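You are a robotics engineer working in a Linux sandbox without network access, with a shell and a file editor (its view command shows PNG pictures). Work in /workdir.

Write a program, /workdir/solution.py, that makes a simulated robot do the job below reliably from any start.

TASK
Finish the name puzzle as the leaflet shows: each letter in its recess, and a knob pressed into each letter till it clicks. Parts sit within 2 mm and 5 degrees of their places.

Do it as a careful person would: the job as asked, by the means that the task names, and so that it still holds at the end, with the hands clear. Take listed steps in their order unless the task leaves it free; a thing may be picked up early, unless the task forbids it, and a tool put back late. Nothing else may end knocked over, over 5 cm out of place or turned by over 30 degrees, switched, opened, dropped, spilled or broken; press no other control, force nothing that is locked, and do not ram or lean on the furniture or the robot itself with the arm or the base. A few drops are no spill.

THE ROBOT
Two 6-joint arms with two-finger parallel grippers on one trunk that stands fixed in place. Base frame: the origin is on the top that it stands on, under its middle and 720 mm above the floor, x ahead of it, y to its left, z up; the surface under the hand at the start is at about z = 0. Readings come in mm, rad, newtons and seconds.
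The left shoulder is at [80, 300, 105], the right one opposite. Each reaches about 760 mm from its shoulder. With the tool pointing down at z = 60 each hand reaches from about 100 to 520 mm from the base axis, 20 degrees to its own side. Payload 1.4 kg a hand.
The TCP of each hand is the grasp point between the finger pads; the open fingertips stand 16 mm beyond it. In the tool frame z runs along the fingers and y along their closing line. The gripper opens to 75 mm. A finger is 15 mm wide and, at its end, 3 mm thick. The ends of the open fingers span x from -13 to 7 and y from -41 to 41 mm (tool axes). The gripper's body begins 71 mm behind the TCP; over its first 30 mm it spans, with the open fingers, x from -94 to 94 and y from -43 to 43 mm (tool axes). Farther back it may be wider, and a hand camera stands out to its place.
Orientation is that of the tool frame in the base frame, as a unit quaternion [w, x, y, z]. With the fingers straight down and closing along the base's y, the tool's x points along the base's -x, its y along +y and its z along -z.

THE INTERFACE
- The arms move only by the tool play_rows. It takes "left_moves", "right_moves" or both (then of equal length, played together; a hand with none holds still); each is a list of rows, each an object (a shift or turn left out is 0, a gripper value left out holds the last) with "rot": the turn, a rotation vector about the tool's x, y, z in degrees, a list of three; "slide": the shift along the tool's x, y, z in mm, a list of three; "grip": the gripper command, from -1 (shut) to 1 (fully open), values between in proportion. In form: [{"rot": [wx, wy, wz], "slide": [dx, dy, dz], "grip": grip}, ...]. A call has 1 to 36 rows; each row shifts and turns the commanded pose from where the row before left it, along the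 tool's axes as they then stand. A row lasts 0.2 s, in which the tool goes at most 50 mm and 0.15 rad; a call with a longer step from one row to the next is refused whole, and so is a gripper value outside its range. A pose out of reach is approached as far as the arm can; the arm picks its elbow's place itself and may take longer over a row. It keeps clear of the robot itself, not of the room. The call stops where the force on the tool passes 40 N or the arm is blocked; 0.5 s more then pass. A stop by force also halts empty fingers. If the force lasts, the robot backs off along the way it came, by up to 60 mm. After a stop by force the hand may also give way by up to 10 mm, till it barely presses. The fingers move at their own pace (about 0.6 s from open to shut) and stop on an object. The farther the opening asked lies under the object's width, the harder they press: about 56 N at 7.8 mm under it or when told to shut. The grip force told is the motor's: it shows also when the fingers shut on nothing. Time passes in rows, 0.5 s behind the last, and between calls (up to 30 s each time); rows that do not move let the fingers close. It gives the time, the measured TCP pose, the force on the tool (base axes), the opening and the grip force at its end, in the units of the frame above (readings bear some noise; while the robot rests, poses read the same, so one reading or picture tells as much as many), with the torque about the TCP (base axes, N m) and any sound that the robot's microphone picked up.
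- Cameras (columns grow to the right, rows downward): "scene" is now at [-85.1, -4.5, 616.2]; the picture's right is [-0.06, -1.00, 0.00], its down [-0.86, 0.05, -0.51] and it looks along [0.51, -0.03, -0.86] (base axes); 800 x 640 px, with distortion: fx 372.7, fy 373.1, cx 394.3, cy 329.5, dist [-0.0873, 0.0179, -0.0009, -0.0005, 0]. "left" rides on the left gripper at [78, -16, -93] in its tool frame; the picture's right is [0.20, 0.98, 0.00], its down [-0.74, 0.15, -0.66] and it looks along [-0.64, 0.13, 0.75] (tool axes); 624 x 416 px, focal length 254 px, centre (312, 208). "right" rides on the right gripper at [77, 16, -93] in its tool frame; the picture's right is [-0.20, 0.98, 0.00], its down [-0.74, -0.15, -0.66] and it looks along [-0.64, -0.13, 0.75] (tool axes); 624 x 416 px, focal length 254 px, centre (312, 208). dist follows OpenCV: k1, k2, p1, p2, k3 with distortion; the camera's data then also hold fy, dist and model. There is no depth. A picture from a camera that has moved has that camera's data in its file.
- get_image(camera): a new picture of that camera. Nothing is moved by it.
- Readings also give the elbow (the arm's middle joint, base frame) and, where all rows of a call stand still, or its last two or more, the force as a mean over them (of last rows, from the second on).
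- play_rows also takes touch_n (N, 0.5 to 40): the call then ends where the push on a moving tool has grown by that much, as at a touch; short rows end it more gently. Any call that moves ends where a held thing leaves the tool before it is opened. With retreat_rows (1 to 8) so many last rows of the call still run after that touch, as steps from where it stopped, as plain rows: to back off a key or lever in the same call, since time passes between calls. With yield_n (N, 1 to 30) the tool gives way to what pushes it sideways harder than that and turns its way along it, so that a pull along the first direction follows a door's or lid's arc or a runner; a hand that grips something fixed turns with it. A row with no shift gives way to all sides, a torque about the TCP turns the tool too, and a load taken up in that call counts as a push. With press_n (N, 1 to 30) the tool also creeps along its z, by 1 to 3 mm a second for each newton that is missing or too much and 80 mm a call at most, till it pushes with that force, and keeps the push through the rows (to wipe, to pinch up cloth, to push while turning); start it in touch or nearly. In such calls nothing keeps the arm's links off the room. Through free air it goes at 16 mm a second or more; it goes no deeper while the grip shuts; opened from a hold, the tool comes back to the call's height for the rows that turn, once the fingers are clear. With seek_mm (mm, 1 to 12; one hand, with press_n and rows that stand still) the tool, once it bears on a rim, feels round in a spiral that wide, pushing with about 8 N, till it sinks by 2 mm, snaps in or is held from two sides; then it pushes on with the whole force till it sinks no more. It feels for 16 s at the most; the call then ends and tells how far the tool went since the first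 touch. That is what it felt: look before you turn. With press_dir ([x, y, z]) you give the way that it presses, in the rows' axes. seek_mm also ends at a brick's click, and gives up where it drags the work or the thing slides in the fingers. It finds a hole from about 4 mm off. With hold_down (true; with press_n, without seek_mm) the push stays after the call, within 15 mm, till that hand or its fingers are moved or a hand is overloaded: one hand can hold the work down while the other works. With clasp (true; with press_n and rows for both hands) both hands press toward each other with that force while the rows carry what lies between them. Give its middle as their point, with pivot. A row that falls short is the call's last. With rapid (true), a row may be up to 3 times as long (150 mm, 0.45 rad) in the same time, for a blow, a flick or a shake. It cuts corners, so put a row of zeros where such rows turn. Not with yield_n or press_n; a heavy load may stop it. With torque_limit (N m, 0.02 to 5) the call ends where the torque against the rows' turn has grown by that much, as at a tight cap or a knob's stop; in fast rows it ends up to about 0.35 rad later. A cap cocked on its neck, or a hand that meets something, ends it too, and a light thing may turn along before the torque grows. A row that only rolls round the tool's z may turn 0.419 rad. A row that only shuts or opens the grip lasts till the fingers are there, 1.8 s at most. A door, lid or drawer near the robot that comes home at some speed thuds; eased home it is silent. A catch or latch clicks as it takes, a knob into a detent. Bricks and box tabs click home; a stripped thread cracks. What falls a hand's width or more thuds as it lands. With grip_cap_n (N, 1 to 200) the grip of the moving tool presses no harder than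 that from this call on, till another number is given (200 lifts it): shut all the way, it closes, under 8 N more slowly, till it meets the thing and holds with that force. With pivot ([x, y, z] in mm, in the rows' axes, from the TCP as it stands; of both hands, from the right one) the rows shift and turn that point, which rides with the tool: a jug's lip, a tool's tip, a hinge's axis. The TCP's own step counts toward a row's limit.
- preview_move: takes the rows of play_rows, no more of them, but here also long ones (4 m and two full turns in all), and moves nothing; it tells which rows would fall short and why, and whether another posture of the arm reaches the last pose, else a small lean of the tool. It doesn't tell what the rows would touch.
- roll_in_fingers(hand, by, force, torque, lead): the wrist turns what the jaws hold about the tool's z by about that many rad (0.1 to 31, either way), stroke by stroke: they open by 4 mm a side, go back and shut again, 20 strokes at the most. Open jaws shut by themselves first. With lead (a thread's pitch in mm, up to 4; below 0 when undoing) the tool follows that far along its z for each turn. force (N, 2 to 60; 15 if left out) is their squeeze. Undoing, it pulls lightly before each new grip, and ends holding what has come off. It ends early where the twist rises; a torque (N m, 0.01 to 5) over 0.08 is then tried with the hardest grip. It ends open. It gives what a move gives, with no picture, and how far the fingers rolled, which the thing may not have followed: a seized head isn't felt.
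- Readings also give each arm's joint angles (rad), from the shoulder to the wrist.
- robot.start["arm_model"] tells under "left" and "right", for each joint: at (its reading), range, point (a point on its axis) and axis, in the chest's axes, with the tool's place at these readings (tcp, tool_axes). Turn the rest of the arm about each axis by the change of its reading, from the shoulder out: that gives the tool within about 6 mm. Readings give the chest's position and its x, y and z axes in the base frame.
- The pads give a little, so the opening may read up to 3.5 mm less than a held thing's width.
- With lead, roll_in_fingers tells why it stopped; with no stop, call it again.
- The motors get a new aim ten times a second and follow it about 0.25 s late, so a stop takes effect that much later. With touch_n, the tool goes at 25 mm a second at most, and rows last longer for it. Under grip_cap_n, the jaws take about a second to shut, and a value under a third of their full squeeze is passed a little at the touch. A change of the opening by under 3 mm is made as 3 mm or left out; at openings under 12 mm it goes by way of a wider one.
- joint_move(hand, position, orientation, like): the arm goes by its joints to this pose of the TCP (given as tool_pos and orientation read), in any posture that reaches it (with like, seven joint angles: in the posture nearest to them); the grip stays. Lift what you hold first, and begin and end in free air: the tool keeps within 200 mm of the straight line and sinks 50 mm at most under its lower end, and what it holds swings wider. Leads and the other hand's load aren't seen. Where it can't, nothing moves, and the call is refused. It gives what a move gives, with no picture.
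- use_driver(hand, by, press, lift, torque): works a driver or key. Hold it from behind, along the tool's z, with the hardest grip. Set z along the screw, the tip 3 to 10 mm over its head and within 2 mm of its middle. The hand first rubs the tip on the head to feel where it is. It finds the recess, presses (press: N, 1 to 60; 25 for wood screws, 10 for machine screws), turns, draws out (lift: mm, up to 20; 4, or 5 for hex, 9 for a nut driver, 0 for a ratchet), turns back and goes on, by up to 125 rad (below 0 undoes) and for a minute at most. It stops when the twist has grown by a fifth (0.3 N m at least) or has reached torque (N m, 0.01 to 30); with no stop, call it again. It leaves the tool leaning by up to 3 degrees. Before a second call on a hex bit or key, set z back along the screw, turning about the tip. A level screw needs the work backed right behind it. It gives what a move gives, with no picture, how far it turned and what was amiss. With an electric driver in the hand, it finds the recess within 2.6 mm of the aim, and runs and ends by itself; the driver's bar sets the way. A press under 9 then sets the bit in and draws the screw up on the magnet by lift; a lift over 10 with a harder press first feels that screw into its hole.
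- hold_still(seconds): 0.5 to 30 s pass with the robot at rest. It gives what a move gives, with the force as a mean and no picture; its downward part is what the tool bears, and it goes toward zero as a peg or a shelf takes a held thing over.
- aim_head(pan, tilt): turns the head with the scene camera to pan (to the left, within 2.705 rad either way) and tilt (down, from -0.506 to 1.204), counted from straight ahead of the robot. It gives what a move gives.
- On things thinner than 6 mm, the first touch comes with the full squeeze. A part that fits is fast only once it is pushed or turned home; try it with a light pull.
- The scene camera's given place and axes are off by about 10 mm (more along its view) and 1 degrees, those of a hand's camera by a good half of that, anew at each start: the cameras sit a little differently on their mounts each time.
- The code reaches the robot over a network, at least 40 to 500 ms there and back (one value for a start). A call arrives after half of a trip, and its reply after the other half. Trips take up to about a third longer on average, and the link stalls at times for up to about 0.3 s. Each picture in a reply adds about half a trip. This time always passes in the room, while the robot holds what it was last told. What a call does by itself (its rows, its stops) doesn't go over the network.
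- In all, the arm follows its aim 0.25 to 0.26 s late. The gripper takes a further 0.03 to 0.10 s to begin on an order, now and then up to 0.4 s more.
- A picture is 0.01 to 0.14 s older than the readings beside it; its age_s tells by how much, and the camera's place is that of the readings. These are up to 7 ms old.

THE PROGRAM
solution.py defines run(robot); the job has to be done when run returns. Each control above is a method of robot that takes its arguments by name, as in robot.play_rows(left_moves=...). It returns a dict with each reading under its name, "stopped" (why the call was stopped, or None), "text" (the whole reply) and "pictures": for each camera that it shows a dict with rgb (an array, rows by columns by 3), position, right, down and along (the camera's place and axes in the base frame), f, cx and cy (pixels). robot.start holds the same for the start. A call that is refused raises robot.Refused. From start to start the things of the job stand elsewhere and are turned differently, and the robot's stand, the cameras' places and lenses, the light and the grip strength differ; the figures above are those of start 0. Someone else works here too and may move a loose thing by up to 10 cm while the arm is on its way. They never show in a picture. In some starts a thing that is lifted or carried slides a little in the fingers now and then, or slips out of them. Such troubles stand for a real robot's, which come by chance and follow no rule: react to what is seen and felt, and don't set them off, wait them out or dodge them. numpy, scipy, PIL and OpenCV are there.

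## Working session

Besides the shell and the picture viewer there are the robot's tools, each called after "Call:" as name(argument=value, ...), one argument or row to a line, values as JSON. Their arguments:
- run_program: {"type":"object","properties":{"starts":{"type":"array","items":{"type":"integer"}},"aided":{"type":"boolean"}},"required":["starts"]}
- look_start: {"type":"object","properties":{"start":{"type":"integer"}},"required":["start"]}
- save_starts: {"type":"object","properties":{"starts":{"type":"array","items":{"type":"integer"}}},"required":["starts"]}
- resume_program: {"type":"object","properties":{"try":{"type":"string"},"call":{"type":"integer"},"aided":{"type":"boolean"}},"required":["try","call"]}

Start 0 reads:
time_s: 0.0
left_tool_pos: [305.1, 295.2, 136.7]
left_orientation: [-0.006, -0.002, 1.0, -0.005]
left_contact_force: [-0.8, -0.4, -0.7]
left_wrist_torque: [0.02, 0.0, 0.03]
left_gripper_width: 74.9
left_grasp_force: 0.0
left_joint angles: [0.01, 0.075, 0.0, 1.703, 1.375, 1.56, 0.012]
left_elbow: [100.0, 299.9, 368.1]
right_tool_pos: [305.4, -296.3, 127.2]
right_orientation: [-0.008, -0.01, 1.0, 0.006]
right_contact_force: [0.0, -0.2, 0.5]
right_wrist_torque: [0.01, -0.01, 0.02]
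right_gripper_width: 74.9
right_grasp_force: 0.1
right_joint angles: [0.009, 0.08, 0.0, 1.737, 1.342, 1.559, -0.012]
right_elbow: [101.0, -300.1, 368.0]
chest position: [0.0, -0.0, 105.0]
chest axes: [[1.0, 0.0, 0.0], [0.0, 1.0, 0.0], [0.0, 0.0, 1.0]]
head pan, tilt: [-0.061, 1.037]
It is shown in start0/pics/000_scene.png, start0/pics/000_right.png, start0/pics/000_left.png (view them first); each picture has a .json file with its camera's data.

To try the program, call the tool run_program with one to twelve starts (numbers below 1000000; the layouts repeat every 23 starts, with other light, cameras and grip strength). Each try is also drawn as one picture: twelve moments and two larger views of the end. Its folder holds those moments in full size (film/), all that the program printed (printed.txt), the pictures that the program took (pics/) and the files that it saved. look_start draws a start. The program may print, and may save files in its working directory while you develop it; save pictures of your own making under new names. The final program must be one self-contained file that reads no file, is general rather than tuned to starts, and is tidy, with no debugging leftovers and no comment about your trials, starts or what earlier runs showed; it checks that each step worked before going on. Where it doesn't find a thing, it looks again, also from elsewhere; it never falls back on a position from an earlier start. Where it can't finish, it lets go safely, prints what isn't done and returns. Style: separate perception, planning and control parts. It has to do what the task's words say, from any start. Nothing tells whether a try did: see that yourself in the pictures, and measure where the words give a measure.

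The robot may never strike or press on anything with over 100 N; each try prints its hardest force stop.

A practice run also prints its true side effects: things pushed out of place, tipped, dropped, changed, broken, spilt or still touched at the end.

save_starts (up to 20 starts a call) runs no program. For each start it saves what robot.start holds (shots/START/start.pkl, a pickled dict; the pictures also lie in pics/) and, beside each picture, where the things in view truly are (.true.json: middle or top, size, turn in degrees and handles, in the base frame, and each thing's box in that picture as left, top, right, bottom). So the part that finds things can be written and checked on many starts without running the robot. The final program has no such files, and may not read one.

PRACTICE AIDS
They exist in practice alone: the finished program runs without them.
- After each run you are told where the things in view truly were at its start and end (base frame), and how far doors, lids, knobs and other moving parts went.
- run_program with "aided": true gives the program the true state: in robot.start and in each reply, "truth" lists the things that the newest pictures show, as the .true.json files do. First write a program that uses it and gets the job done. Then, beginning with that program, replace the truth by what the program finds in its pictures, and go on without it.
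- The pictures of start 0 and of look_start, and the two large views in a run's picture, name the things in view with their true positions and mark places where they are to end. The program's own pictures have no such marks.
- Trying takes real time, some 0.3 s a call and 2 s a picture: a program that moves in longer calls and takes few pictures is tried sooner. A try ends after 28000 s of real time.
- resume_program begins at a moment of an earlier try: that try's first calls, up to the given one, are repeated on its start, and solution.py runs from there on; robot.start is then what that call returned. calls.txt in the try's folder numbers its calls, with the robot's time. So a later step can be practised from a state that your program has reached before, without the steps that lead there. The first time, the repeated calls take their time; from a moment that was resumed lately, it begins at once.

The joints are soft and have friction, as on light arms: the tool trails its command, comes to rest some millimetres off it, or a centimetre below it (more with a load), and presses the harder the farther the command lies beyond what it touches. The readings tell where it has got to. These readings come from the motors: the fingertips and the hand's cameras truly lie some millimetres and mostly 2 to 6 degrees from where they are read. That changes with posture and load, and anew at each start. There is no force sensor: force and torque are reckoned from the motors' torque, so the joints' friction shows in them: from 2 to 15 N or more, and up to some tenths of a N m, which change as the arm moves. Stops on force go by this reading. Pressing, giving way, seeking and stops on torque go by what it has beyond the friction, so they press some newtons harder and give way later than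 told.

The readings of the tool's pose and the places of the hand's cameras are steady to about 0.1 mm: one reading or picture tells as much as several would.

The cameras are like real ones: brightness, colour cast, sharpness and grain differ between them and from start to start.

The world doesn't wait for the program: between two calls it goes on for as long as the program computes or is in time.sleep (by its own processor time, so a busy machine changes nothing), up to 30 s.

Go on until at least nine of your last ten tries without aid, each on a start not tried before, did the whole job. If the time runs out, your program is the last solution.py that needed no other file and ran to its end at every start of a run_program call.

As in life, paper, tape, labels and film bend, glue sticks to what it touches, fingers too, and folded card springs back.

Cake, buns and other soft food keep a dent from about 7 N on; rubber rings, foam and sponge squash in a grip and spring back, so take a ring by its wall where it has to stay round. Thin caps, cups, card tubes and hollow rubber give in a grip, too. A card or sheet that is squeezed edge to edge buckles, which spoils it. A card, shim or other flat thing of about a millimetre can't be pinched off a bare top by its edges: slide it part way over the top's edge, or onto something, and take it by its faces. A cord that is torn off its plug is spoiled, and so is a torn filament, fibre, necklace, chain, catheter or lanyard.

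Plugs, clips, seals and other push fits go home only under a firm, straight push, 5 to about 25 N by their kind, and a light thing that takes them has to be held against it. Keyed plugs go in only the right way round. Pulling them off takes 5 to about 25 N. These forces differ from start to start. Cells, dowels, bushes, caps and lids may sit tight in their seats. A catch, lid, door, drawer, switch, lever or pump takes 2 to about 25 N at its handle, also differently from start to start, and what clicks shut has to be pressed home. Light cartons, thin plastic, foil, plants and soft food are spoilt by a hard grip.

```bash
cd /workdir; ls -laR . | head -50; cat start0/pics/*.json; nproc; free -g; python3 -c "import cv2, scipy, numpy; print(cv2.__version__, scipy.__version__, numpy.__version__)"
```

```text
.:
total 16
drwxr-xr-x  4 agent agent 4096 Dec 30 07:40 .
drwxr-xr-x 22 root  root  4096 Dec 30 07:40 ..
drwxr-xr-x  2 agent agent 4096 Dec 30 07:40 pics
drwxr-xr-x  3 agent agent 4096 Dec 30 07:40 start0

./pics:
total 8
drwxr-xr-x 2 agent agent 4096 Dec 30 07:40 .
drwxr-xr-x 4 agent agent 4096 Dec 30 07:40 ..

./start0:
total 12
drwxr-xr-x 3 agent agent 4096 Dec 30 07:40 .
drwxr-xr-x 4 agent agent 4096 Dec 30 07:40 ..
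drwxr-xr-x 2 agent agent 4096 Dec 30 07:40 pics

./start0/pics:
total 1508
drwxr-xr-x 2 agent agent   4096 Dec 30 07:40 .
drwxr-xr-x 3 agent agent   4096 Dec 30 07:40 ..
-rw-r--r-- 1 agent agent    195 Jan  1  1970 000_left.json
-rw-r--r-- 1 agent agent 332507 Jan  1  1970 000_left.png
-rw-r--r-- 1 agent agent    196 Jan  1  1970 000_right.json
-rw-r--r-- 1 agent agent 339865 Jan  1  1970 000_right.png
-rw-r--r-- 1 agent agent    273 Jan  1  1970 000_scene.json
-rw-r--r-- 1 agent agent 844198 Jan  1  1970 000_scene.png
{"position": [228.6, 279.7, 231.1], "right": [-0.2046, 0.9788, -0.0089], "down": [0.7462, 0.1618, 0.6457], "along": [0.6334, 0.1255, -0.7635], "f": 254.1, "cx": 312.0, "cy": 208.0, "age_s": 0.03}{"position": [229.3, -282.7, 222.1], "right": [0.1835, 0.983, 0.0081], "down": [0.7516, -0.1456, 0.6435], "along": [0.6337, -0.1119, -0.7654], "f": 254.1, "cx": 312.0, "cy": 208.0, "age_s": 0.021}{"position": [-85.1, -4.5, 616.2], "right": [-0.0604, -0.9982, 0.0], "down": [-0.8592, 0.052, -0.509], "along": [0.5081, -0.0307, -0.8608], "f": 372.7, "cx": 394.3, "cy": 329.5, "fy": 373.1, "dist": [-0.0873, 0.0179, -0.0009, -0.0005, 0], "model": "radial", "age_s": 0.033}2
               total        used        free      shared  buff/cache   available
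Mem:               3           0           3           0           0           3
Swap:              0           0           0
4.12.0 1.16.1 2.3.5
```

View /workdir/start0/pics/000_scene.png

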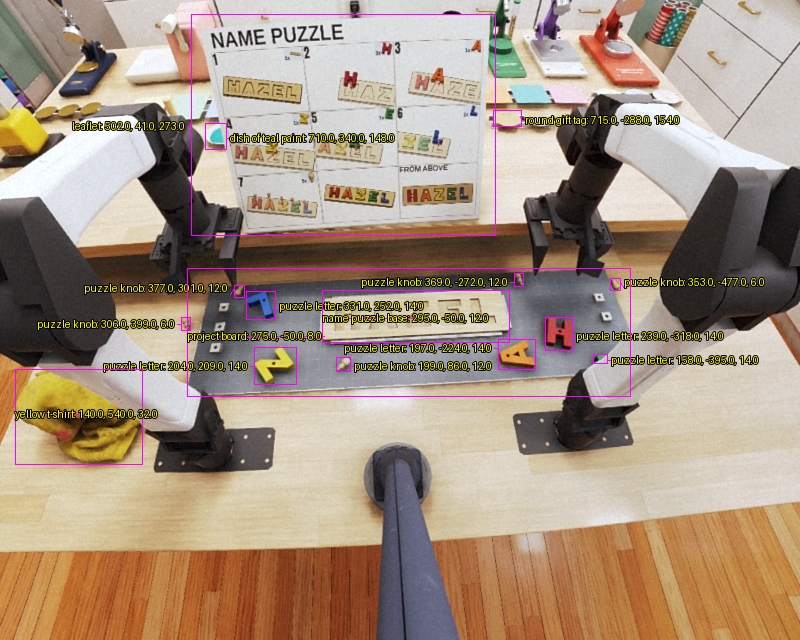

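View /workdir/start0/pics/000_left.png

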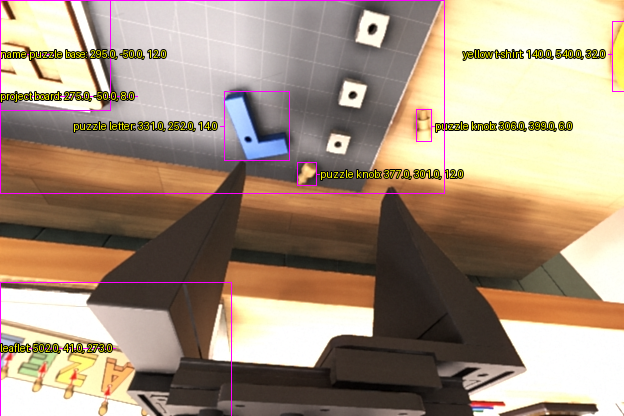

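View /workdir/start0/pics/000_right.png

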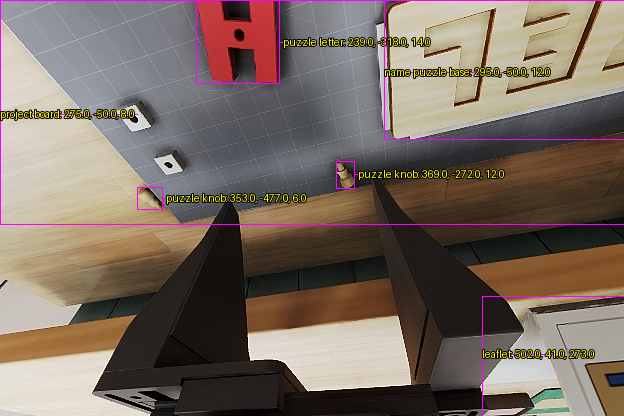

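Call:
save_starts(
  starts=[0,1,2,3,4,5,6,7,8,9,10,11],
)

```text
shots/0: start.pkl, pics/000_scene.true.json, pics/000_right.true.json, pics/000_left.true.json
shots/1: start.pkl, pics/000_scene.true.json, pics/000_right.true.json, pics/000_left.true.json
shots/2: start.pkl, pics/000_scene.true.json, pics/000_right.true.json, pics/000_left.true.json
shots/3: start.pkl, pics/000_scene.true.json, pics/000_right.true.json, pics/000_left.true.json
shots/4: start.pkl, pics/000_scene.true.json, pics/000_right.true.json, pics/000_left.true.json
shots/5: start.pkl, pics/000_scene.true.json, pics/000_right.true.json, pics/000_left.true.json
shots/6: start.pkl, pics/000_scene.true.json, pics/000_right.true.json, pics/000_left.true.json
shots/7: start.pkl, pics/000_scene.true.json, pics/000_right.true.json, pics/000_left.true.json
shots/8: start.pkl, pics/000_scene.true.json, pics/000_right.true.json, pics/000_left.true.json
shots/9: start.pkl, pics/000_scene.true.json, pics/000_right.true.json, pics/000_left.true.json
shots/10: start.pkl, pics/000_scene.true.json, pics/000_right.true.json, pics/000_left.true.json
shots/11: start.pkl, pics/000_scene.true.json, pics/000_right.true.json, pics/000_left.true.json
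```

Call:
look_start(
  start=1,
)

```text
time_s: 0.0
left_tool_pos: [305.9, 294.7, 125.1]
left_orientation: [-0.002, -0.001, 1.0, -0.007]
left_contact_force: [0.2, 0.0, -0.9]
left_wrist_torque: [-0.02, -0.02, 0.0]
left_gripper_width: 74.9
left_grasp_force: 0.0
left_joint angles: [0.01, 0.07, 0.0, 1.752, 1.321, 1.557, 0.01]
left_elbow: [99.1, 300.2, 367.9]
right_tool_pos: [306.5, -295.3, 125.8]
right_orientation: [-0.008, -0.002, 1.0, 0.005]
right_contact_force: [1.0, 0.3, 0.0]
right_wrist_torque: [0.0, -0.01, 0.02]
right_gripper_width: 74.9
right_grasp_force: 0.0
right_joint angles: [0.01, 0.082, 0.0, 1.74, 1.335, 1.56, 0.005]
right_elbow: [101.9, -300.0, 368.0]
chest position: [0.0, 0.0, 105.1]
chest axes: [[1.0, 0.0, 0.0], [0.0, 1.0, 0.0], [0.0, 0.0, 1.0]]
head pan, tilt: [-0.209, 1.07]
pictures: runs/002_start1/pics/000_scene.png, runs/002_start1/pics/000_right.png, runs/002_start1/pics/000_left.png
```

```bash
cd /workdir; ls -R shots/0 runs; for f in shots/0/pics/*.true.json; do echo $f; cat $f; echo; done; python3 -c "
import pickle
d=pickle.load(open('shots/0/start.pkl','rb'))
for k,v in d.items():
    if k=='pictures':
        for c,p in v.items(): print(c,{a:(b if a!='rgb' else b.shape) for a,b in p.items()})
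    else: print(k,v)
"
```

```text
runs:
002_start1

runs/002_start1:
pics

runs/002_start1/pics:
000_left.json
000_left.png
000_right.json
000_right.png
000_scene.json
000_scene.png

shots/0:
pics
start.pkl

shots/0/pics:
000_left.json
000_left.png
000_left.true.json
000_right.json
000_right.png
000_right.true.json
000_scene.json
000_scene.png
000_scene.true.json
shots/0/pics/000_left.true.json
{"time_s": 0.0, "things": [{"name": "puzzle letter", "centre": [239.0, -318.0, 14.0], "size": [46.0, 56.0, 15.0], "yaw": -107.0, "tilt": 0, "foot_top_z": [6.0, 21.0]}, {"name": "puzzle letter", "centre": [197.0, -224.0, 14.0], "size": [52.0, 56.0, 15.0], "yaw": 6.0, "tilt": 0, "foot_top_z": [6.0, 21.0]}, {"name": "puzzle letter", "centre": [204.0, 209.0, 14.0], "size": [44.0, 56.0, 15.0], "yaw": 36.0, "tilt": 0, "foot_top_z": [6.0, 21.0]}, {"name": "puzzle letter", "centre": [158.0, -395.0, 14.0], "size": [42.0, 56.0, 15.0], "yaw": 92.0, "tilt": 0, "foot_top_z": [6.0, 21.0]}, {"name": "puzzle letter", "centre": [331.0, 252.0, 14.0], "size": [40.0, 56.0, 15.0], "yaw": 111.0, "tilt": 0, "foot_top_z": [6.0, 21.0], "box": [224, 91, 289, 160]}, {"name": "puzzle knob", "centre": [377.0, 301.0, 12.0], "size": [13.0, 13.0, 28.0], "yaw": 41.0, "tilt": 83, "foot_top_z": [3.0, 21.0], "box": [297, 162, 316, 185]}, {"name": "puzzle knob", "centre": [199.0, 86.0, 12.0], "size": [13.0, 13.0, 28.0], "yaw": -168.0, "tilt": 83, "foot_top_z": [3.0, 21.0]}, {"name": "puzzle knob", "centre": [306.0, 399.0, 6.0], "size": [13.0, 13.0, 28.0], "yaw": -95.0, "tilt": 83, "foot_top_z": [-3.0, 15.0], "box": [416, 109, 431, 141]}, {"name": "puzzle knob", "centre": [353.0, -477.0, 6.0], "size": [13.0, 13.0, 28.0], "yaw": -57.0, "tilt": 83, "foot_top_z": [-3.0, 15.0]}, {"name": "puzzle knob", "centre": [369.0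, -272.0, 12.0], "size": [13.0, 13.0, 28.0], "yaw": -109.0, "tilt": 83, "foot_top_z": [3.0, 21.0]}, {"name": "name puzzle base", "centre": [295.0, -50.0, 12.0], "size": [350.0, 92.0, 12.0], "yaw": -90.0, "tilt": 0, "foot_top_z": [6.0, 18.0], "box": [0, 0, 110, 110]}, {"name": "project board", "centre": [275.0, -50.0, 8.0], "size": [840.0, 240.0, 16.0], "yaw": -90.0, "tilt": 0, "foot_top_z": [0.0, 16.0], "box": [0, 0, 444, 193]}, {"name": "yellow t-shirt", "centre": [140.0, 540.0, 32.0], "corners": [[45.0, 500.0, 13.0], [139.0, 434.0, 18.0], [255.0, 581.0, 11.0], [158.0, 649.0, 2.0]], "top_z": 114.0, "own_corners": [[144.0, 461.0, 1.0], [141.0, 533.0, 1.0], [244.0, 579.0, 1.0], [65.0, 479.0, 1.0]], "lies_open": 0.21, "neck": [165.0, 634.0, 2.0], "box": [612, 21, 624, 91]}, {"name": "leaflet", "centre": [502.0, 41.0, 273.0], "size": [420.0, 193.0, 265.0], "yaw": -89.0, "tilt": 0, "foot_top_z": [140.0, 405.0], "box": [0, 282, 231, 416]}, {"name": "dish of teal paint", "centre": [710.0, 340.0, 148.0], "size": [90.0, 88.0, 15.0], "yaw": 90.0, "tilt": 0, "foot_top_z": [140.0, 155.0]}, {"name": "round gift tag", "centre": [715.0, -288.0, 154.0], "size": [62.0, 62.0, 1.0], "yaw": 90.0, "tilt": 0, "foot_top_z": [154.0, 155.0]}]}
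shots/0/pics/000_right.true.json
{"time_s": 0.0, "things": [{"name": "puzzle letter", "centre": [239.0, -318.0, 14.0], "size": [46.0, 56.0, 15.0], "yaw": -107.0, "tilt": 0, "foot_top_z": [6.0, 21.0], "box": [196, 0, 279, 83]}, {"name": "puzzle letter", "centre": [197.0, -224.0, 14.0], "size": [52.0, 56.0, 15.0], "yaw": 6.0, "tilt": 0, "foot_top_z": [6.0, 21.0]}, {"name": "puzzle letter", "centre": [204.0, 209.0, 14.0], "size": [44.0, 56.0, 15.0], "yaw": 36.0, "tilt": 0, "foot_top_z": [6.0, 21.0]}, {"name": "puzzle letter", "centre": [158.0, -395.0, 14.0], "size": [42.0, 56.0, 15.0], "yaw": 92.0, "tilt": 0, "foot_top_z": [6.0, 21.0]}, {"name": "puzzle letter", "centre": [331.0, 252.0, 14.0], "size": [40.0, 56.0, 15.0], "yaw": 111.0, "tilt": 0, "foot_top_z": [6.0, 21.0]}, {"name": "puzzle knob", "centre": [377.0, 301.0, 12.0], "size": [13.0, 13.0, 28.0], "yaw": 41.0, "tilt": 83, "foot_top_z": [3.0, 21.0]}, {"name": "puzzle knob", "centre": [199.0, 86.0, 12.0], "size": [13.0, 13.0, 28.0], "yaw": -168.0, "tilt": 83, "foot_top_z": [3.0, 21.0]}, {"name": "puzzle knob", "centre": [306.0, 399.0, 6.0], "size": [13.0, 13.0, 28.0], "yaw": -95.0, "tilt": 83, "foot_top_z": [-3.0, 15.0]}, {"name": "puzzle knob", "centre": [353.0, -477.0, 6.0], "size": [13.0, 13.0, 28.0], "yaw": -57.0, "tilt": 83, "foot_top_z": [-3.0, 15.0], "box": [137, 187, 162, 209]}, {"name": "puzzle knob", "centre": [369.0, -272.0, 12.0], "size": [13.0, 13.0, 28.0], "yaw": -109.0, "tilt": 83, "foot_top_z": [3.0, 21.0], "box": [336, 161, 354, 188]}, {"name": "name puzzle base", "centre": [295.0, -50.0, 12.0], "size": [350.0, 92.0, 12.0], "yaw": -90.0, "tilt": 0, "foot_top_z": [6.0, 18.0], "box": [384, 0, 624, 139]}, {"name": "project board", "centre": [275.0, -50.0, 8.0], "size": [840.0, 240.0, 16.0], "yaw": -90.0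, "tilt": 0, "foot_top_z": [0.0, 16.0], "box": [0, 0, 624, 224]}, {"name": "yellow t-shirt", "centre": [140.0, 540.0, 32.0], "corners": [[45.0, 500.0, 13.0], [139.0, 434.0, 18.0], [255.0, 581.0, 11.0], [158.0, 649.0, 2.0]], "top_z": 114.0, "own_corners": [[144.0, 461.0, 1.0], [141.0, 533.0, 1.0], [244.0, 579.0, 1.0], [65.0, 479.0, 1.0]], "lies_open": 0.21, "neck": [165.0, 634.0, 2.0]}, {"name": "leaflet", "centre": [502.0, 41.0, 273.0], "size": [420.0, 193.0, 265.0], "yaw": -89.0, "tilt": 0, "foot_top_z": [140.0, 405.0], "box": [482, 296, 624, 416]}, {"name": "dish of teal paint", "centre": [710.0, 340.0, 148.0], "size": [90.0, 88.0, 15.0], "yaw": 90.0, "tilt": 0, "foot_top_z": [140.0, 155.0]}, {"name": "round gift tag", "centre": [715.0, -288.0, 154.0], "size": [62.0, 62.0, 1.0], "yaw": 90.0, "tilt": 0, "foot_top_z": [154.0, 155.0]}]}
shots/0/pics/000_scene.true.json
{"time_s": 0.0, "things": [{"name": "puzzle letter", "centre": [239.0, -318.0, 14.0], "size": [46.0, 56.0, 15.0], "yaw": -107.0, "tilt": 0, "foot_top_z": [6.0, 21.0], "box": [545, 317, 572, 350]}, {"name": "puzzle letter", "centre": [197.0, -224.0, 14.0], "size": [52.0, 56.0, 15.0], "yaw": 6.0, "tilt": 0, "foot_top_z": [6.0, 21.0], "box": [498, 339, 535, 369]}, {"name": "puzzle letter", "centre": [204.0, 209.0, 14.0], "size": [44.0, 56.0, 15.0], "yaw": 36.0, "tilt": 0, "foot_top_z": [6.0, 21.0], "box": [254, 347, 296, 384]}, {"name": "puzzle letter", "centre": [158.0, -395.0, 14.0], "size": [42.0, 56.0, 15.0], "yaw": 92.0, "tilt": 0, "foot_top_z": [6.0, 21.0], "box": [593, 354, 607, 363]}, {"name": "puzzle letter", "centre": [331.0, 252.0, 14.0], "size": [40.0, 56.0, 15.0], "yaw": 111.0, "tilt": 0, "foot_top_z": [6.0, 21.0], "box": [246, 291, 275, 319]}, {"name": "puzzle knob", "centre": [377.0, 301.0, 12.0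], "size": [13.0, 13.0, 28.0], "yaw": 41.0, "tilt": 83, "foot_top_z": [3.0, 21.0], "box": [234, 285, 244, 297]}, {"name": "puzzle knob", "centre": [199.0, 86.0, 12.0], "size": [13.0, 13.0, 28.0], "yaw": -168.0, "tilt": 83, "foot_top_z": [3.0, 21.0], "box": [336, 357, 350, 371]}, {"name": "puzzle knob", "centre": [306.0, 399.0, 6.0], "size": [13.0, 13.0, 28.0], "yaw": -95.0, "tilt": 83, "foot_top_z": [-3.0, 15.0], "box": [181, 317, 190, 330]}, {"name": "puzzle knob", "centre": [353.0, -477.0, 6.0], "size": [13.0, 13.0, 28.0], "yaw": -57.0, "tilt": 83, "foot_top_z": [-3.0, 15.0], "box": [610, 278, 620, 290]}, {"name": "puzzle knob", "centre": [369.0, -272.0, 12.0], "size": [13.0, 13.0, 28.0], "yaw": -109.0, "tilt": 83, "foot_top_z": [3.0, 21.0], "box": [514, 273, 523, 286]}, {"name": "name puzzle base", "centre": [295.0, -50.0, 12.0], "size": [350.0, 92.0, 12.0], "yaw": -90.0, "tilt": 0, "foot_top_z": [6.0, 18.0], "box": [322, 290, 509, 342]}, {"name": "project board", "centre": [275.0, -50.0, 8.0], "size": [840.0, 240.0, 16.0], "yaw": -90.0, "tilt": 0, "foot_top_z": [0.0, 16.0], "box": [187, 268, 630, 396]}, {"name": "yellow t-shirt", "centre": [140.0, 540.0, 32.0], "corners": [[45.0, 500.0, 13.0], [139.0, 434.0, 18.0], [255.0, 581.0, 11.0], [158.0, 649.0, 2.0]], "top_z": 114.0, "own_corners": [[144.0, 461.0, 1.0], [141.0, 533.0, 1.0], [244.0, 579.0, 1.0], [65.0, 479.0, 1.0]], "lies_open": 0.21, "neck": [165.0, 634.0, 2.0], "box": [15, 369, 142, 464]}, {"name": "leaflet", "centre": [502.0, 41.0, 273.0], "size": [420.0, 193.0, 265.0], "yaw": -89.0, "tilt": 0, "foot_top_z": [140.0, 405.0], "box": [191, 14, 495, 235]}, {"name": "dish of teal paint", "centre": [710.0, 340.0, 148.0], "size": [90.0, 88.0, 15.0], "yaw": 90.0, "tilt": 0, "foot_top_z": [140.0, 155.0], "box": [205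, 123, 226, 149]}, {"name": "round gift tag", "centre": [715.0, -288.0, 154.0], "size": [62.0, 62.0, 1.0], "yaw": 90.0, "tilt": 0, "foot_top_z": [154.0, 155.0], "box": [493, 110, 521, 126]}]}
stopped None
text time_s: 0.0
left_tool_pos: [305.1, 295.2, 136.7]
left_orientation: [-0.006, -0.002, 1.0, -0.005]
left_contact_force: [-0.8, -0.4, -0.7]
left_wrist_torque: [0.02, 0.0, 0.03]
left_gripper_width: 74.9
left_grasp_force: 0.0
left_joint angles: [0.01, 0.075, 0.0, 1.703, 1.375, 1.56, 0.012]
left_elbow: [100.0, 299.9, 368.1]
right_tool_pos: [305.4, -296.3, 127.2]
right_orientation: [-0.008, -0.01, 1.0, 0.006]
right_contact_force: [0.0, -0.2, 0.5]
right_wrist_torque: [0.01, -0.01, 0.02]
right_gripper_width: 74.9
right_grasp_force: 0.1
right_joint angles: [0.009, 0.08, 0.0, 1.737, 1.342, 1.559, -0.012]
right_elbow: [101.0, -300.1, 368.0]
chest position: [0.0, -0.0, 105.0]
chest axes: [[1.0, 0.0, 0.0], [0.0, 1.0, 0.0], [0.0, 0.0, 1.0]]
head pan, tilt: [-0.061, 1.037]
time_s 0.0
left_tool_pos [305.1, 295.2, 136.7]
left_orientation [-0.006, -0.002, 1.0, -0.005]
left_contact_force [-0.8, -0.4, -0.7]
left_wrist_torque [0.02, 0.0, 0.03]
left_gripper_width 74.9
left_grasp_force 0.0
left_joint angles [0.01, 0.075, 0.0, 1.703, 1.375, 1.56, 0.012]
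left_elbow [100.0, 299.9, 368.1]
right_tool_pos [305.4, -296.3, 127.2]
right_orientation [-0.008, -0.01, 1.0, 0.006]
right_contact_force [0.0, -0.2, 0.5]
right_wrist_torque [0.01, -0.01, 0.02]
right_gripper_width 74.9
right_grasp_force 0.1
right_joint angles [0.009, 0.08, 0.0, 1.737, 1.342, 1.559, -0.012]
right_elbow [101.0, -300.1, 368.0]
chest position [0.0, -0.0, 105.0]
chest axes [[1.0, 0.0, 0.0], [0.0, 1.0, 0.0], [0.0, 0.0, 1.0]]
head pan, tilt [-0.061, 1.037]
scene {'position': array([-85.1,  -4.5, 616.2]), 'right': array([-0.0604, -0.9982,  0.    ]), 'down': array([-0.8592,  0.052 , -0.509 ]), 'along': array([ 0.5081, -0.0307, -0.8608]), 'f': 372.7, 'cx': 394.3, 'cy': 329.5, 'fy': 373.1, 'dist': array([-0.0873,  0.0179, -0.0009, -0.0005,  0.    ]), 'model': 'radial', 'age_s': 0.033, 'rgb': (640, 800, 3)}
right {'position': array([ 229.3, -282.7,  222.1]), 'right': array([0.1835, 0.983 , 0.0081]), 'down': array([ 0.7516, -0.1456,  0.6435]), 'along': array([ 0.6337, -0.1119, -0.7654]), 'f': 254.1, 'cx': 312.0, 'cy': 208.0, 'age_s': 0.021, 'rgb': (416, 624, 3)}
left {'position': array([228.6, 279.7, 231.1]), 'right': array([-0.2046,  0.9788, -0.0089]), 'down': array([0.7462, 0.1618, 0.6457]), 'along': array([ 0.6334,  0.1255, -0.7635]), 'f': 254.1, 'cx': 312.0, 'cy': 208.0, 'age_s': 0.03, 'rgb': (416, 624, 3)}
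arm_model {'left': {'at': [0.00977, 0.07505, 0.0, 1.70327, 1.37567, 1.55963, 0.01274], 'range': [[-2.58309, 3.01942], [-1.53589, 2.05949], [0.0, 0.0], [0.03491, 3.05433], [-1.53589, 1.53589], [0.03491, 3.10669], [-2.05949, 2.05949]], 'point': [[60.0, 300.0, -40.9], [80.0, 299.8, 0.0], [80.0, 299.8, 0.0], [99.8, 299.6, 263.3], [351.9, 297.1, 271.5], [390.5, 296.8, 197.0], [350.5, 296.8, 162.2]], 'axis': [[0.0, 0.0, -1.0], [0.0098, 1.0, 0.0], [0.0, 0.0, 0.0], [0.0098, 1.0, 0.0], [0.0098, 1.0, 0.0], [0.9999, -0.0098, -0.0126], [0.0127, 0.011, 0.9999]], 'slides': [False, False, False, False, False, False, False], 'tcp': [304.9, 295.2, 31.8], 'tool_axes': [[-0.9999, -0.003, 0.0127], [-0.0032, 0.9999, -0.011], [-0.0127, -0.011, -0.9999]]}, 'right': {'at': [0.00942, 0.07959, 0.0, 1.73678, 1.34129, 1.5591, -0.01204], 'range': [[-2.58309, 3.01942], [-1.53589, 2.05949], [0.0, 0.0], [0.03491, 3.05433], [-1.53589, 1.53589], [0.03491, 3.10669], [-2.05949, 2.05949]], 'point': [[60.0, -300.0, -40.9], [80.0, -299.8, 0.0], [80.0, -299.8, 0.0], [101.0, -299.6, 263.2], [353.2, -297.2, 261.8], [391.5, -296.9, 187.2], [351.5, -296.9, 152.5]], 'axis': [[0.0, 0.0, 1.0], [-0.0094, 1.0, 0.0], [0.0, 0.0, 0.0], [-0.0094, 1.0, 0.0], [-0.0094, 1.0, 0.0], [-0.9998, -0.0094, 0.0161], [-0.0163, 0.0115, -0.9998]], 'slides': [False, False, False, False, False, False, False], 'tcp': [305.4, -296.3, 22.3], 'tool_axes': [[-0.9996, -0.0214, 0.016], [-0.0212, 0.9997, 0.0119], [-0.0163, 0.0115, -0.9998]]}}
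```

View /workdir/runs/002_start1/pics/000_scene.png

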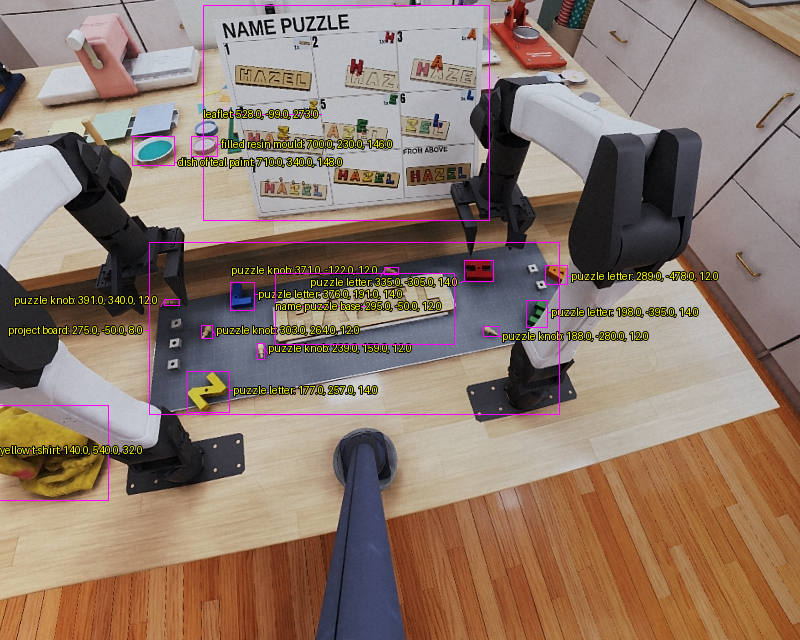

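Call:
save_starts(
  starts=[12,13,14,15,16,17,18,19,20,21,22,23,24],
)

```text
shots/12: start.pkl, pics/000_scene.true.json, pics/000_right.true.json, pics/000_left.true.json
shots/13: start.pkl, pics/000_scene.true.json, pics/000_right.true.json, pics/000_left.true.json
shots/14: start.pkl, pics/000_scene.true.json, pics/000_right.true.json, pics/000_left.true.json
shots/15: start.pkl, pics/000_scene.true.json, pics/000_right.true.json, pics/000_left.true.json
shots/16: start.pkl, pics/000_scene.true.json, pics/000_right.true.json, pics/000_left.true.json
shots/17: start.pkl, pics/000_scene.true.json, pics/000_right.true.json, pics/000_left.true.json
shots/18: start.pkl, pics/000_scene.true.json, pics/000_right.true.json, pics/000_left.true.json
shots/19: start.pkl, pics/000_scene.true.json, pics/000_right.true.json, pics/000_left.true.json
shots/20: start.pkl, pics/000_scene.true.json, pics/000_right.true.json, pics/000_left.true.json
shots/21: start.pkl, pics/000_scene.true.json, pics/000_right.true.json, pics/000_left.true.json
shots/22: start.pkl, pics/000_scene.true.json, pics/000_right.true.json, pics/000_left.true.json
shots/23: start.pkl, pics/000_scene.true.json, pics/000_right.true.json, pics/000_left.true.json
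shots/24: start.pkl, pics/000_scene.true.json, pics/000_right.true.json, pics/000_left.true.json
```

```bash
cd /workdir; mkdir -p dev; cat > dev/lst.py <<'E'
import json,sys
for s in range(25):
    try: d=json.load(open(f'shots/{s}/pics/000_scene.true.json'))
    except: continue
    print('start',s)
    for t in d['things']:
        if 'puzzle' in t['name'] or 'board' in t['name']:
            print('   ',t['name'][-7:],t['centre'],t['size'],t['yaw'],t['tilt'],t['foot_top_z'])
        else: print('      .',t['name'],t['centre'], t.get('yaw'))
E
python3 dev/lst.py | head -120
```

```text
start 0
     letter [239.0, -318.0, 14.0] [46.0, 56.0, 15.0] -107.0 0 [6.0, 21.0]
     letter [197.0, -224.0, 14.0] [52.0, 56.0, 15.0] 6.0 0 [6.0, 21.0]
     letter [204.0, 209.0, 14.0] [44.0, 56.0, 15.0] 36.0 0 [6.0, 21.0]
     letter [158.0, -395.0, 14.0] [42.0, 56.0, 15.0] 92.0 0 [6.0, 21.0]
     letter [331.0, 252.0, 14.0] [40.0, 56.0, 15.0] 111.0 0 [6.0, 21.0]
    le knob [377.0, 301.0, 12.0] [13.0, 13.0, 28.0] 41.0 83 [3.0, 21.0]
    le knob [199.0, 86.0, 12.0] [13.0, 13.0, 28.0] -168.0 83 [3.0, 21.0]
    le knob [306.0, 399.0, 6.0] [13.0, 13.0, 28.0] -95.0 83 [-3.0, 15.0]
    le knob [353.0, -477.0, 6.0] [13.0, 13.0, 28.0] -57.0 83 [-3.0, 15.0]
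    le knob [369.0, -272.0, 12.0] [13.0, 13.0, 28.0] -109.0 83 [3.0, 21.0]
    le base [295.0, -50.0, 12.0] [350.0, 92.0, 12.0] -90.0 0 [6.0, 18.0]
    t board [275.0, -50.0, 8.0] [840.0, 240.0, 16.0] -90.0 0 [0.0, 16.0]
      . yellow t-shirt [140.0, 540.0, 32.0] None
      . leaflet [502.0, 41.0, 273.0] -89.0
      . dish of teal paint [710.0, 340.0, 148.0] 90.0
      . round gift tag [715.0, -288.0, 154.0] 90.0
start 1
     letter [335.0, -305.0, 14.0] [46.0, 56.0, 15.0] -12.0 0 [6.0, 21.0]
     letter [289.0, -478.0, 12.0] [52.0, 56.0, 15.0] -33.0 8 [0.0, 25.0]
     letter [177.0, 257.0, 14.0] [44.0, 56.0, 15.0] -145.0 0 [6.0, 21.0]
     letter [198.0, -395.0, 14.0] [42.0, 56.0, 15.0] 47.0 0 [6.0, 21.0]
     letter [376.0, 191.0, 14.0] [40.0, 56.0, 15.0] -93.0 0 [6.0, 21.0]
    le knob [391.0, 340.0, 12.0] [13.0, 13.0, 28.0] -44.0 83 [3.0, 21.0]
    le knob [239.0, 159.0, 12.0] [13.0, 13.0, 28.0] 124.0 83 [3.0, 21.0]
    le knob [303.0, 264.0, 12.0] [13.0, 13.0, 28.0] 87.0 83 [3.0, 21.0]
    le knob [371.0, -122.0, 12.0] [13.0, 13.0, 28.0] -63.0 83 [3.0, 21.0]
    le knob [188.0, -280.0, 12.0] [13.0, 13.0, 28.0] 170.0 83 [3.0, 21.0]
    le base [295.0, -50.0, 12.0] [350.0, 92.0, 12.0] -90.0 0 [6.0, 18.0]
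    t board [275.0, -50.0, 8.0] [840.0, 240.0, 16.0] -90.0 0 [0.0, 16.0]
      . leaflet [528.0, -99.0, 273.0] -94.0
      . yellow t-shirt [140.0, 540.0, 32.0] None
      . filled resin mould [700.0, 230.0, 146.0] 90.0
      . dish of teal paint [710.0, 340.0, 148.0] 90.0
start 2
     letter [250.0, -91.0, 14.0] [46.0, 56.0, 15.0] -73.0 0 [6.0, 21.0]
     letter [185.0, -228.0, 14.0] [52.0, 56.0, 15.0] 21.0 0 [6.0, 21.0]
     letter [226.0, 566.0, 14.0] [44.0, 56.0, 15.0] 147.0 0 [6.0, 21.0]
     letter [352.0, -278.0, 12.0] [42.0, 56.0, 15.0] 172.0 9 [0.0, 25.0]
     letter [368.0, 394.0, 14.0] [40.0, 56.0, 15.0] -44.0 0 [6.0, 21.0]
    le knob [384.0, 564.0, 12.0] [13.0, 13.0, 28.0] 119.0 83 [3.0, 21.0]
    le knob [172.0, 537.0, 12.0] [13.0, 13.0, 28.0] -30.0 83 [3.0, 21.0]
    le knob [296.0, 611.0, 6.0] [13.0, 13.0, 28.0] 109.0 83 [-3.0, 15.0]
    le knob [381.0, -120.0, 12.0] [13.0, 13.0, 28.0] 11.0 83 [3.0, 21.0]
    le knob [343.0, -114.0, 12.0] [13.0, 13.0, 28.0] -17.0 83 [3.0, 21.0]
      . yellow t-shirt [140.0, 740.0, 32.0] None
      . round gift tag [715.0, -232.0, 154.0] 90.0
      . badge shell [725.0, -380.0, 143.0] 90.0
      . gift tag rack [715.0, -160.0, 147.0] 90.0
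      . round gift tag [715.0, -160.0, 154.0] 90.0
      . badge shell [725.0, -455.0, 143.0] 90.0
start 3
     letter [338.0, -138.0, 14.0] [46.0, 56.0, 15.0] -54.0 0 [6.0, 21.0]
     letter [191.0, -267.0, 14.0] [52.0, 56.0, 15.0] 130.0 0 [6.0, 21.0]
     letter [160.0, 567.0, 14.0] [44.0, 56.0, 15.0] 77.0 0 [6.0, 21.0]
     letter [186.0, -169.0, 14.0] [42.0, 56.0, 15.0] -52.0 0 [6.0, 21.0]
     letter [344.0, 467.0, 14.0] [40.0, 56.0, 15.0] -7.0 0 [6.0, 21.0]
    le knob [353.0, 346.0, 12.0] [13.0, 13.0, 28.0] -159.0 83 [3.0, 21.0]
    le knob [209.0, 412.0, 12.0] [13.0, 13.0, 28.0] 58.0 83 [3.0, 21.0]
    le knob [337.0, -281.0, 6.0] [13.0, 13.0, 28.0] -82.0 83 [-5.0, 16.0]
    le knob [389.0, -247.0, 12.0] [13.0, 13.0, 28.0] 2.0 83 [3.0, 21.0]
    le base [295.0, 150.0, 12.0] [350.0, 92.0, 12.0] -90.0 0 [6.0, 18.0]
    t board [275.0, 150.0, 8.0] [840.0, 240.0, 16.0] -90.0 0 [0.0, 16.0]
      . leaflet [539.0, 237.0, 273.0] -92.0
      . round gift tag [715.0, -232.0, 154.0] 90.0
      . badge shell [725.0, -380.0, 143.0] 90.0
      . gift tag rack [715.0, -160.0, 147.0] 90.0
      . round gift tag [715.0, -160.0, 154.0] 90.0
start 4
     letter [227.0, -416.0, 14.0] [46.0, 56.0, 15.0] -74.0 0 [6.0, 21.0]
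     letter [161.0, -189.0, 14.0] [52.0, 56.0, 15.0] 23.0 0 [6.0, 21.0]
     letter [306.0, 381.0, 12.0] [44.0, 56.0, 15.0] -8.0 9 [0.0, 24.0]
     letter [354.0, -482.0, 12.0] [42.0, 56.0, 15.0] -137.0 8 [0.0, 24.0]
     letter [354.0, 193.0, 14.0] [40.0, 56.0, 15.0] -154.0 0 [6.0, 21.0]
    le knob [390.0, 296.0, 12.0] [13.0, 13.0, 28.0] 13.0 83 [3.0, 21.0]
    le knob [161.0, 241.0, 12.0] [13.0, 13.0, 28.0] 50.0 83 [3.0, 21.0]
    le knob [118.0, 179.0, 6.0] [13.0, 13.0, 28.0] -24.0 83 [-3.0, 15.0]
    le knob [204.0, -328.0, 12.0] [13.0, 13.0, 28.0] -127.0 83 [3.0, 21.0]
    le base [295.0, -50.0, 12.0] [350.0, 92.0, 12.0] -90.0 0 [6.0, 18.0]
    t board [275.0, -50.0, 8.0] [840.0, 240.0, 16.0] -90.0 0 [0.0, 16.0]
      . yellow t-shirt [140.0, 540.0, 32.0] None
      . leaflet [530.0, -26.0, 273.0] -92.0
      . filled resin mould [700.0, 230.0, 146.0] 90.0
      . dish of teal paint [710.0, 340.0, 148.0] 90.0
      . gift tag rack [715.0, -360.0, 147.0] 90.0
start 5
     letter [370.0, -227.0, 14.0] [46.0, 56.0, 15.0] 10.0 0 [6.0, 21.0]
     letter [202.0, -332.0, 14.0] [52.0, 56.0, 15.0] 49.0 0 [6.0, 21.0]
     letter [295.0, 289.0, 14.0] [44.0, 56.0, 15.0] -26.0 0 [6.0, 21.0]
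     letter [290.0, -183.0, 14.0] [42.0, 56.0, 15.0] -112.0 0 [6.0, 21.0]
     letter [344.0, 380.0, 14.0] [40.0, 56.0, 15.0] 88.0 0 [6.0, 21.0]
    le knob [358.0, 322.0, 12.0] [13.0, 13.0, 28.0] 27.0 83 [3.0, 21.0]
    le knob [192.0, 439.0, 12.0] [13.0, 13.0, 28.0] -59.0 83 [3.0, 21.0]
    le knob [201.0, 237.0, 12.0] [13.0, 13.0, 28.0] -159.0 83 [3.0, 21.0]
    le knob [212.0, -178.0, 12.0] [13.0, 13.0, 28.0] 145.0 83 [3.0, 21.0]
    le knob [340.0, -356.0, 12.0] [13.0, 13.0, 28.0] 14.0 83 [3.0, 21.0]
    le base [295.0, 50.0, 12.0] [350.0, 92.0, 12.0] -90.0 0 [6.0, 18.0]
    t board [275.0, 50.0, 8.0] [840.0, 240.0, 16.0] -90.0 0 [0.0, 16.0]
      . leaflet [518.0, -33.0, 273.0] -91.0
      . filled resin mould [700.0, 330.0, 146.0] 90.0
      . yellow t-shirt [140.0, 640.0, 32.0] None
      . gift tag rack [715.0, -260.0, 147.0] 90.0
start 6
     letter [164.0, -117.0, 14.0] [46.0, 56.0, 15.0] -128.0 0 [6.0, 21.0]
     letter [176.0, -245.0, 14.0] [52.0, 56.0, 15.0] 103.0 0 [6.0, 21.0]
     letter [149.0, 590.0, 11.0] [44.0, 56.0, 15.0] 179.0 7 [0.0, 22.0]
     letter [372.0, -219.0, 14.0] [42.0, 56.0, 15.0] 31.0 0 [6.0, 21.0]
     letter [347.0, 467.0, 14.0] [40.0, 56.0, 15.0] 18.0 0 [6.0, 21.0]
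    le knob [335.0, 525.0, 22.0] [13.0, 13.0, 28.0] -90.0 0 [8.0, 36.0]
    le knob [255.0, 616.0, 6.0] [13.0, 13.0, 28.0] 90.0 83 [-3.0, 15.0]
    le knob [295.0, -167.0, 12.0] [13.0, 13.0, 28.0] -77.0 83 [4.0, 20.0]
    le knob [241.0, -103.0, 12.0] [13.0, 13.0, 28.0] -4.0 83 [4.0, 20.0]
      . yellow t-shirt [140.0, 740.0, 32.0] None
      . round gift tag [715.0, -232.0, 154.0] 90.0
      . badge shell [725.0, -380.0, 143.0] 90.0
      . gift tag rack [715.0, -160.0, 147.0] 90.0
      . round gift tag [715.0, -160.0, 154.0] 90.0
start 7
     letter [369.0, -349.0, 14.0] [46.0, 56.0, 15.0] -92.0 0 [6.0, 21.0]
     letter [179.0, 221.0, 14.0] [44.0, 56.0, 15.0] 131.0 0 [6.0, 21.0]Traceback (most recent call last):
  File "/workdir/dev/lst.py", line 8, in <module>
    print('   ',t['name'][-7:],t['centre'],t['size'],t['yaw'],t['tilt'],t['foot_top_z'])
    ~~~~~^^^^^^^^^^^^^^^^^^^^^^^^^^^^^^^^^^^^^^^^^^^^^^^^^^^^^^^^^^^^^^^^^^^^^^^^^^^^^^^
BrokenPipeError: [Errno 32] Broken pipe
```

```bash
cd /workdir; cat > dev/lst.py <<'E'
import json,sys
for s in range(25):
    T={}
    for c in ['scene','left','right']:
        d=json.load(open(f'shots/{s}/pics/000_{c}.true.json'))
        for t in d['things']: T[(t['name'],tuple(t['centre']))]=t
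    T=list(T.values())
    b=[t for t in T if 'base' in t['name']]
    o=f'{s}: base {[ (t["centre"][:2],t["yaw"]) for t in b]} '
    nm={46:'H',52:'A',44:'Z',42:'E',40:'L'}
    for t in T:
        if 'letter' in t['name']: o+=f' {nm.get(int(t["size"][0]),t["size"])}({t["centre"][0]:.0f},{t["centre"][1]:.0f},y{t["yaw"]:.0f}{",T%d"%t["tilt"] if t["tilt"] else ""})'
    o+='\n      '
    for t in T:
        if 'knob' in t['name']: o+=f' k({t["centre"][0]:.0f},{t["centre"][1]:.0f},{t["centre"][2]:.0f},y{t["yaw"]:.0f},T{t["tilt"]})'
    print(o)
E
python3 dev/lst.py
python3 - <<'E'
from PIL import Image
ims=[Image.open(f'/workdir/shots/{s}/pics/000_scene.png').crop((0,180,800,480)) for s in range(12)]
W=Image.new('RGB',(1600,1800))
for i,im in enumerate(ims): W.paste(im,((i%2)*800,(i//2)*300))
W.save('/workdir/dev/m1.png')
E
```

```text
0: base [([295.0, -50.0], -90.0)]  H(239,-318,y-107) A(197,-224,y6) Z(204,209,y36) E(158,-395,y92) L(331,252,y111)
       k(377,301,12,y41,T83) k(199,86,12,y-168,T83) k(306,399,6,y-95,T83) k(353,-477,6,y-57,T83) k(369,-272,12,y-109,T83)
1: base [([295.0, -50.0], -90.0)]  H(335,-305,y-12) A(289,-478,y-33,T8) Z(177,257,y-145) E(198,-395,y47) L(376,191,y-93)
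       k(391,340,12,y-44,T83) k(239,159,12,y124,T83) k(303,264,12,y87,T83) k(371,-122,12,y-63,T83) k(188,-280,12,y170,T83)
2: base []  H(250,-91,y-73) A(185,-228,y21) Z(226,566,y147) E(352,-278,y172,T9) L(368,394,y-44)
       k(384,564,12,y119,T83) k(172,537,12,y-30,T83) k(296,611,6,y109,T83) k(381,-120,12,y11,T83) k(343,-114,12,y-17,T83)
3: base [([295.0, 150.0], -90.0)]  H(338,-138,y-54) A(191,-267,y130) Z(160,567,y77) E(186,-169,y-52) L(344,467,y-7)
       k(353,346,12,y-159,T83) k(209,412,12,y58,T83) k(337,-281,6,y-82,T83) k(389,-247,12,y2,T83)
4: base [([295.0, -50.0], -90.0)]  H(227,-416,y-74) A(161,-189,y23) Z(306,381,y-8,T9) E(354,-482,y-137,T8) L(354,193,y-154)
       k(390,296,12,y13,T83) k(161,241,12,y50,T83) k(118,179,6,y-24,T83) k(204,-328,12,y-127,T83)
5: base [([295.0, 50.0], -90.0)]  H(370,-227,y10) A(202,-332,y49) Z(295,289,y-26) E(290,-183,y-112) L(344,380,y88)
       k(358,322,12,y27,T83) k(192,439,12,y-59,T83) k(201,237,12,y-159,T83) k(212,-178,12,y145,T83) k(340,-356,12,y14,T83)
6: base []  H(164,-117,y-128) A(176,-245,y103) Z(149,590,y179,T7) E(372,-219,y31) L(347,467,y18)
       k(335,525,22,y-90,T0) k(255,616,6,y90,T83) k(295,-167,12,y-77,T83) k(241,-103,12,y-4,T83)
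7: base [([295.0, -50.0], -90.0)]  H(369,-349,y-92) Z(179,221,y131) E(290,-282,y145) L(365,370,y90)
       k(359,296,12,y29,T83) k(222,111,12,y-55,T83) k(213,421,6,y163,T83) k(374,-169,12,y81,T83) k(223,-400,12,y-33,T83)
8: base [([295.0, 50.0], -90.0)]  H(185,-208,y176) A(195,-100,y-114) Z(194,356,y-129) E(188,-378,y140,T8) L(361,364,y72)
       k(388,469,12,y117,T83) k(272,506,6,y-86,T83) k(299,-292,12,y-90,T83) k(216,-267,12,y-75,T83)
9: base []  H(271,-79,y149) A(145,-1,y-23,T8) Z(197,443,y51) E(371,-230,y142) L(335,400,y170)
       k(384,335,12,y4,T83) k(206,356,12,y159,T83) k(155,358,11,y178,T113) k(305,-287,6,y-66,T83) k(215,-84,12,y99,T83)
10: base [([295.0, 50.0], -90.0)]  H(302,-254,y-88) A(157,-130,y-9) Z(198,499,y-24,T6) E(189,-269,y30) L(329,270,y-175)
       k(368,394,12,y80,T83) k(196,356,12,y53,T83) k(225,-108,12,y-135,T83) k(188,-196,12,y-151,T83)
11: base [([295.0, -50.0], -90.0)]  H(329,-357,y-120) A(190,-249,y74) Z(211,195,y-35) E(151,-333,y2,T15) L(366,216,y127)
       k(340,275,12,y72,T83) k(245,290,12,y-65,T83) k(142,189,8,y152,T67) k(187,-397,12,y-117,T83) k(178,-465,12,y-95,T82)
12: base [([295.0, 250.0], -90.0)]  H(154,88,y63,T10) A(172,-123,y73) Z(196,437,y129) E(145,-4,y-117,T8) L(336,525,y174)
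       k(355,617,12,y-66,T83) k(260,636,12,y9,T83) k(256,532,12,y-113,T83) k(375,-79,12,y69,T83) k(297,-191,6,y-32,T83)
13: base [([295.0, 50.0], -90.0)]  H(347,-171,y-14) A(186,-355,y147) Z(184,196,y-28) E(155,-172,y127) L(335,300,y170)
       k(388,319,12,y25,T83) k(183,360,12,y157,T83) k(214,-174,12,y-119,T83) k(372,-72,12,y-41,T83)
14: base [([295.0, 50.0], -90.0)]  H(302,-183,y113) A(142,-142,y157,T13) Z(146,230,y70,T10) E(220,-263,y158) L(341,341,y-148)
       k(359,398,12,y-76,T83) k(201,449,12,y130,T83) k(225,315,12,y101,T83) k(195,-350,12,y-88,T83) k(148,-232,6,y-156,T83)
15: base [([295.0, -50.0], -90.0)]  H(217,-478,y-48,T8) A(180,-242,y54) Z(296,388,y177,T8) E(343,-362,y74) L(335,200,y170)
       k(337,268,12,y-86,T83) k(113,101,6,y23,T83) k(204,119,12,y151,T83) k(374,-190,12,y-77,T83)
16: base [([295.0, -50.0], -90.0)]  H(258,-375,y-15) A(155,-302,y-80,T12) Z(242,390,y-68,T7) E(197,-469,y-165) L(376,294,y19)
       k(343,151,12,y54,T83) k(182,144,12,y-85,T83) k(277,269,12,y-117,T83) k(373,-393,12,y98,T83) k(298,-463,12,y-5,T83)
17: base [([295.0, -50.0], -90.0)]  H(370,-281,y-36) A(332,-474,y139,T12) Z(261,212,y-61) E(217,-421,y-71) L(362,354,y152)
       k(382,291,12,y19,T83) k(187,223,12,y84,T83) k(170,151,12,y137,T83) k(258,-353,12,y-24,T83) k(301,-291,12,y82,T83)
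18: base [([295.0, 50.0], -90.0)]  H(191,-148,y11) A(175,-337,y-25) E(318,-225,y-27) L(342,335,y85)
       k(382,242,12,y-11,T83) k(242,290,12,y34,T83) k(353,-337,12,y43,T83) k(371,-279,12,y-141,T83)
19: base [([295.0, -50.0], -90.0)]  H(255,-477,y15,T9) A(173,-281,y-166) Z(133,117,y-102,T7) L(364,256,y176)
       k(371,16,12,y-51,T83) k(173,243,12,y-176,T83) k(224,413,6,y79,T83) k(307,-378,12,y138,T83) k(379,-106,12,y-30,T83)
20: base [([295.0, 150.0], -90.0)]  H(357,-129,y73) A(148,-109,y-167,T10) Z(195,584,y-27,T8) E(239,-122,y166) L(335,400,y170)
       k(387,322,12,y49,T83) k(256,612,6,y139,T83) k(261,454,12,y-100,T83) k(186,-198,12,y171,T83) k(335,-234,12,y-15,T83)
21: base []  H(341,-73,y-144) A(150,12,y-55,T8) Z(146,480,y136,T8) E(325,-156,y6) L(367,391,y45)
       k(370,515,12,y19,T83) k(177,601,6,y-91,T83) k(259,599,6,y-104,T83) k(157,-140,11,y166,T79) k(199,-193,12,y144,T83)
22: base [([295.0, -50.0], -90.0)]  H(195,-447,y-89) A(145,-210,y15,T14) Z(256,194,y-40) E(203,-376,y-151) L(342,194,y132)
       k(380,294,12,y130,T83) k(187,184,12,y91,T83) k(165,339,12,y175,T83) k(291,-283,12,y96,T83) k(386,-395,12,y-125,T83)
23: base [([295.0, -50.0], -90.0)]  H(239,-318,y-107) A(197,-224,y6) Z(204,209,y36) E(158,-395,y92) L(331,252,y111)
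       k(377,301,12,y41,T83) k(199,86,12,y-168,T83) k(306,399,6,y-95,T83) k(353,-477,6,y-57,T83) k(369,-272,12,y-109,T83)
24: base [([295.0, -50.0], -90.0)]  H(335,-305,y-12) A(289,-478,y-33,T8) Z(177,257,y-145) E(198,-395,y47) L(376,191,y-93)
       k(391,340,12,y-44,T83) k(239,159,12,y124,T83) k(303,264,12,y87,T83) k(371,-122,12,y-63,T83) k(188,-280,12,y170,T83)
```

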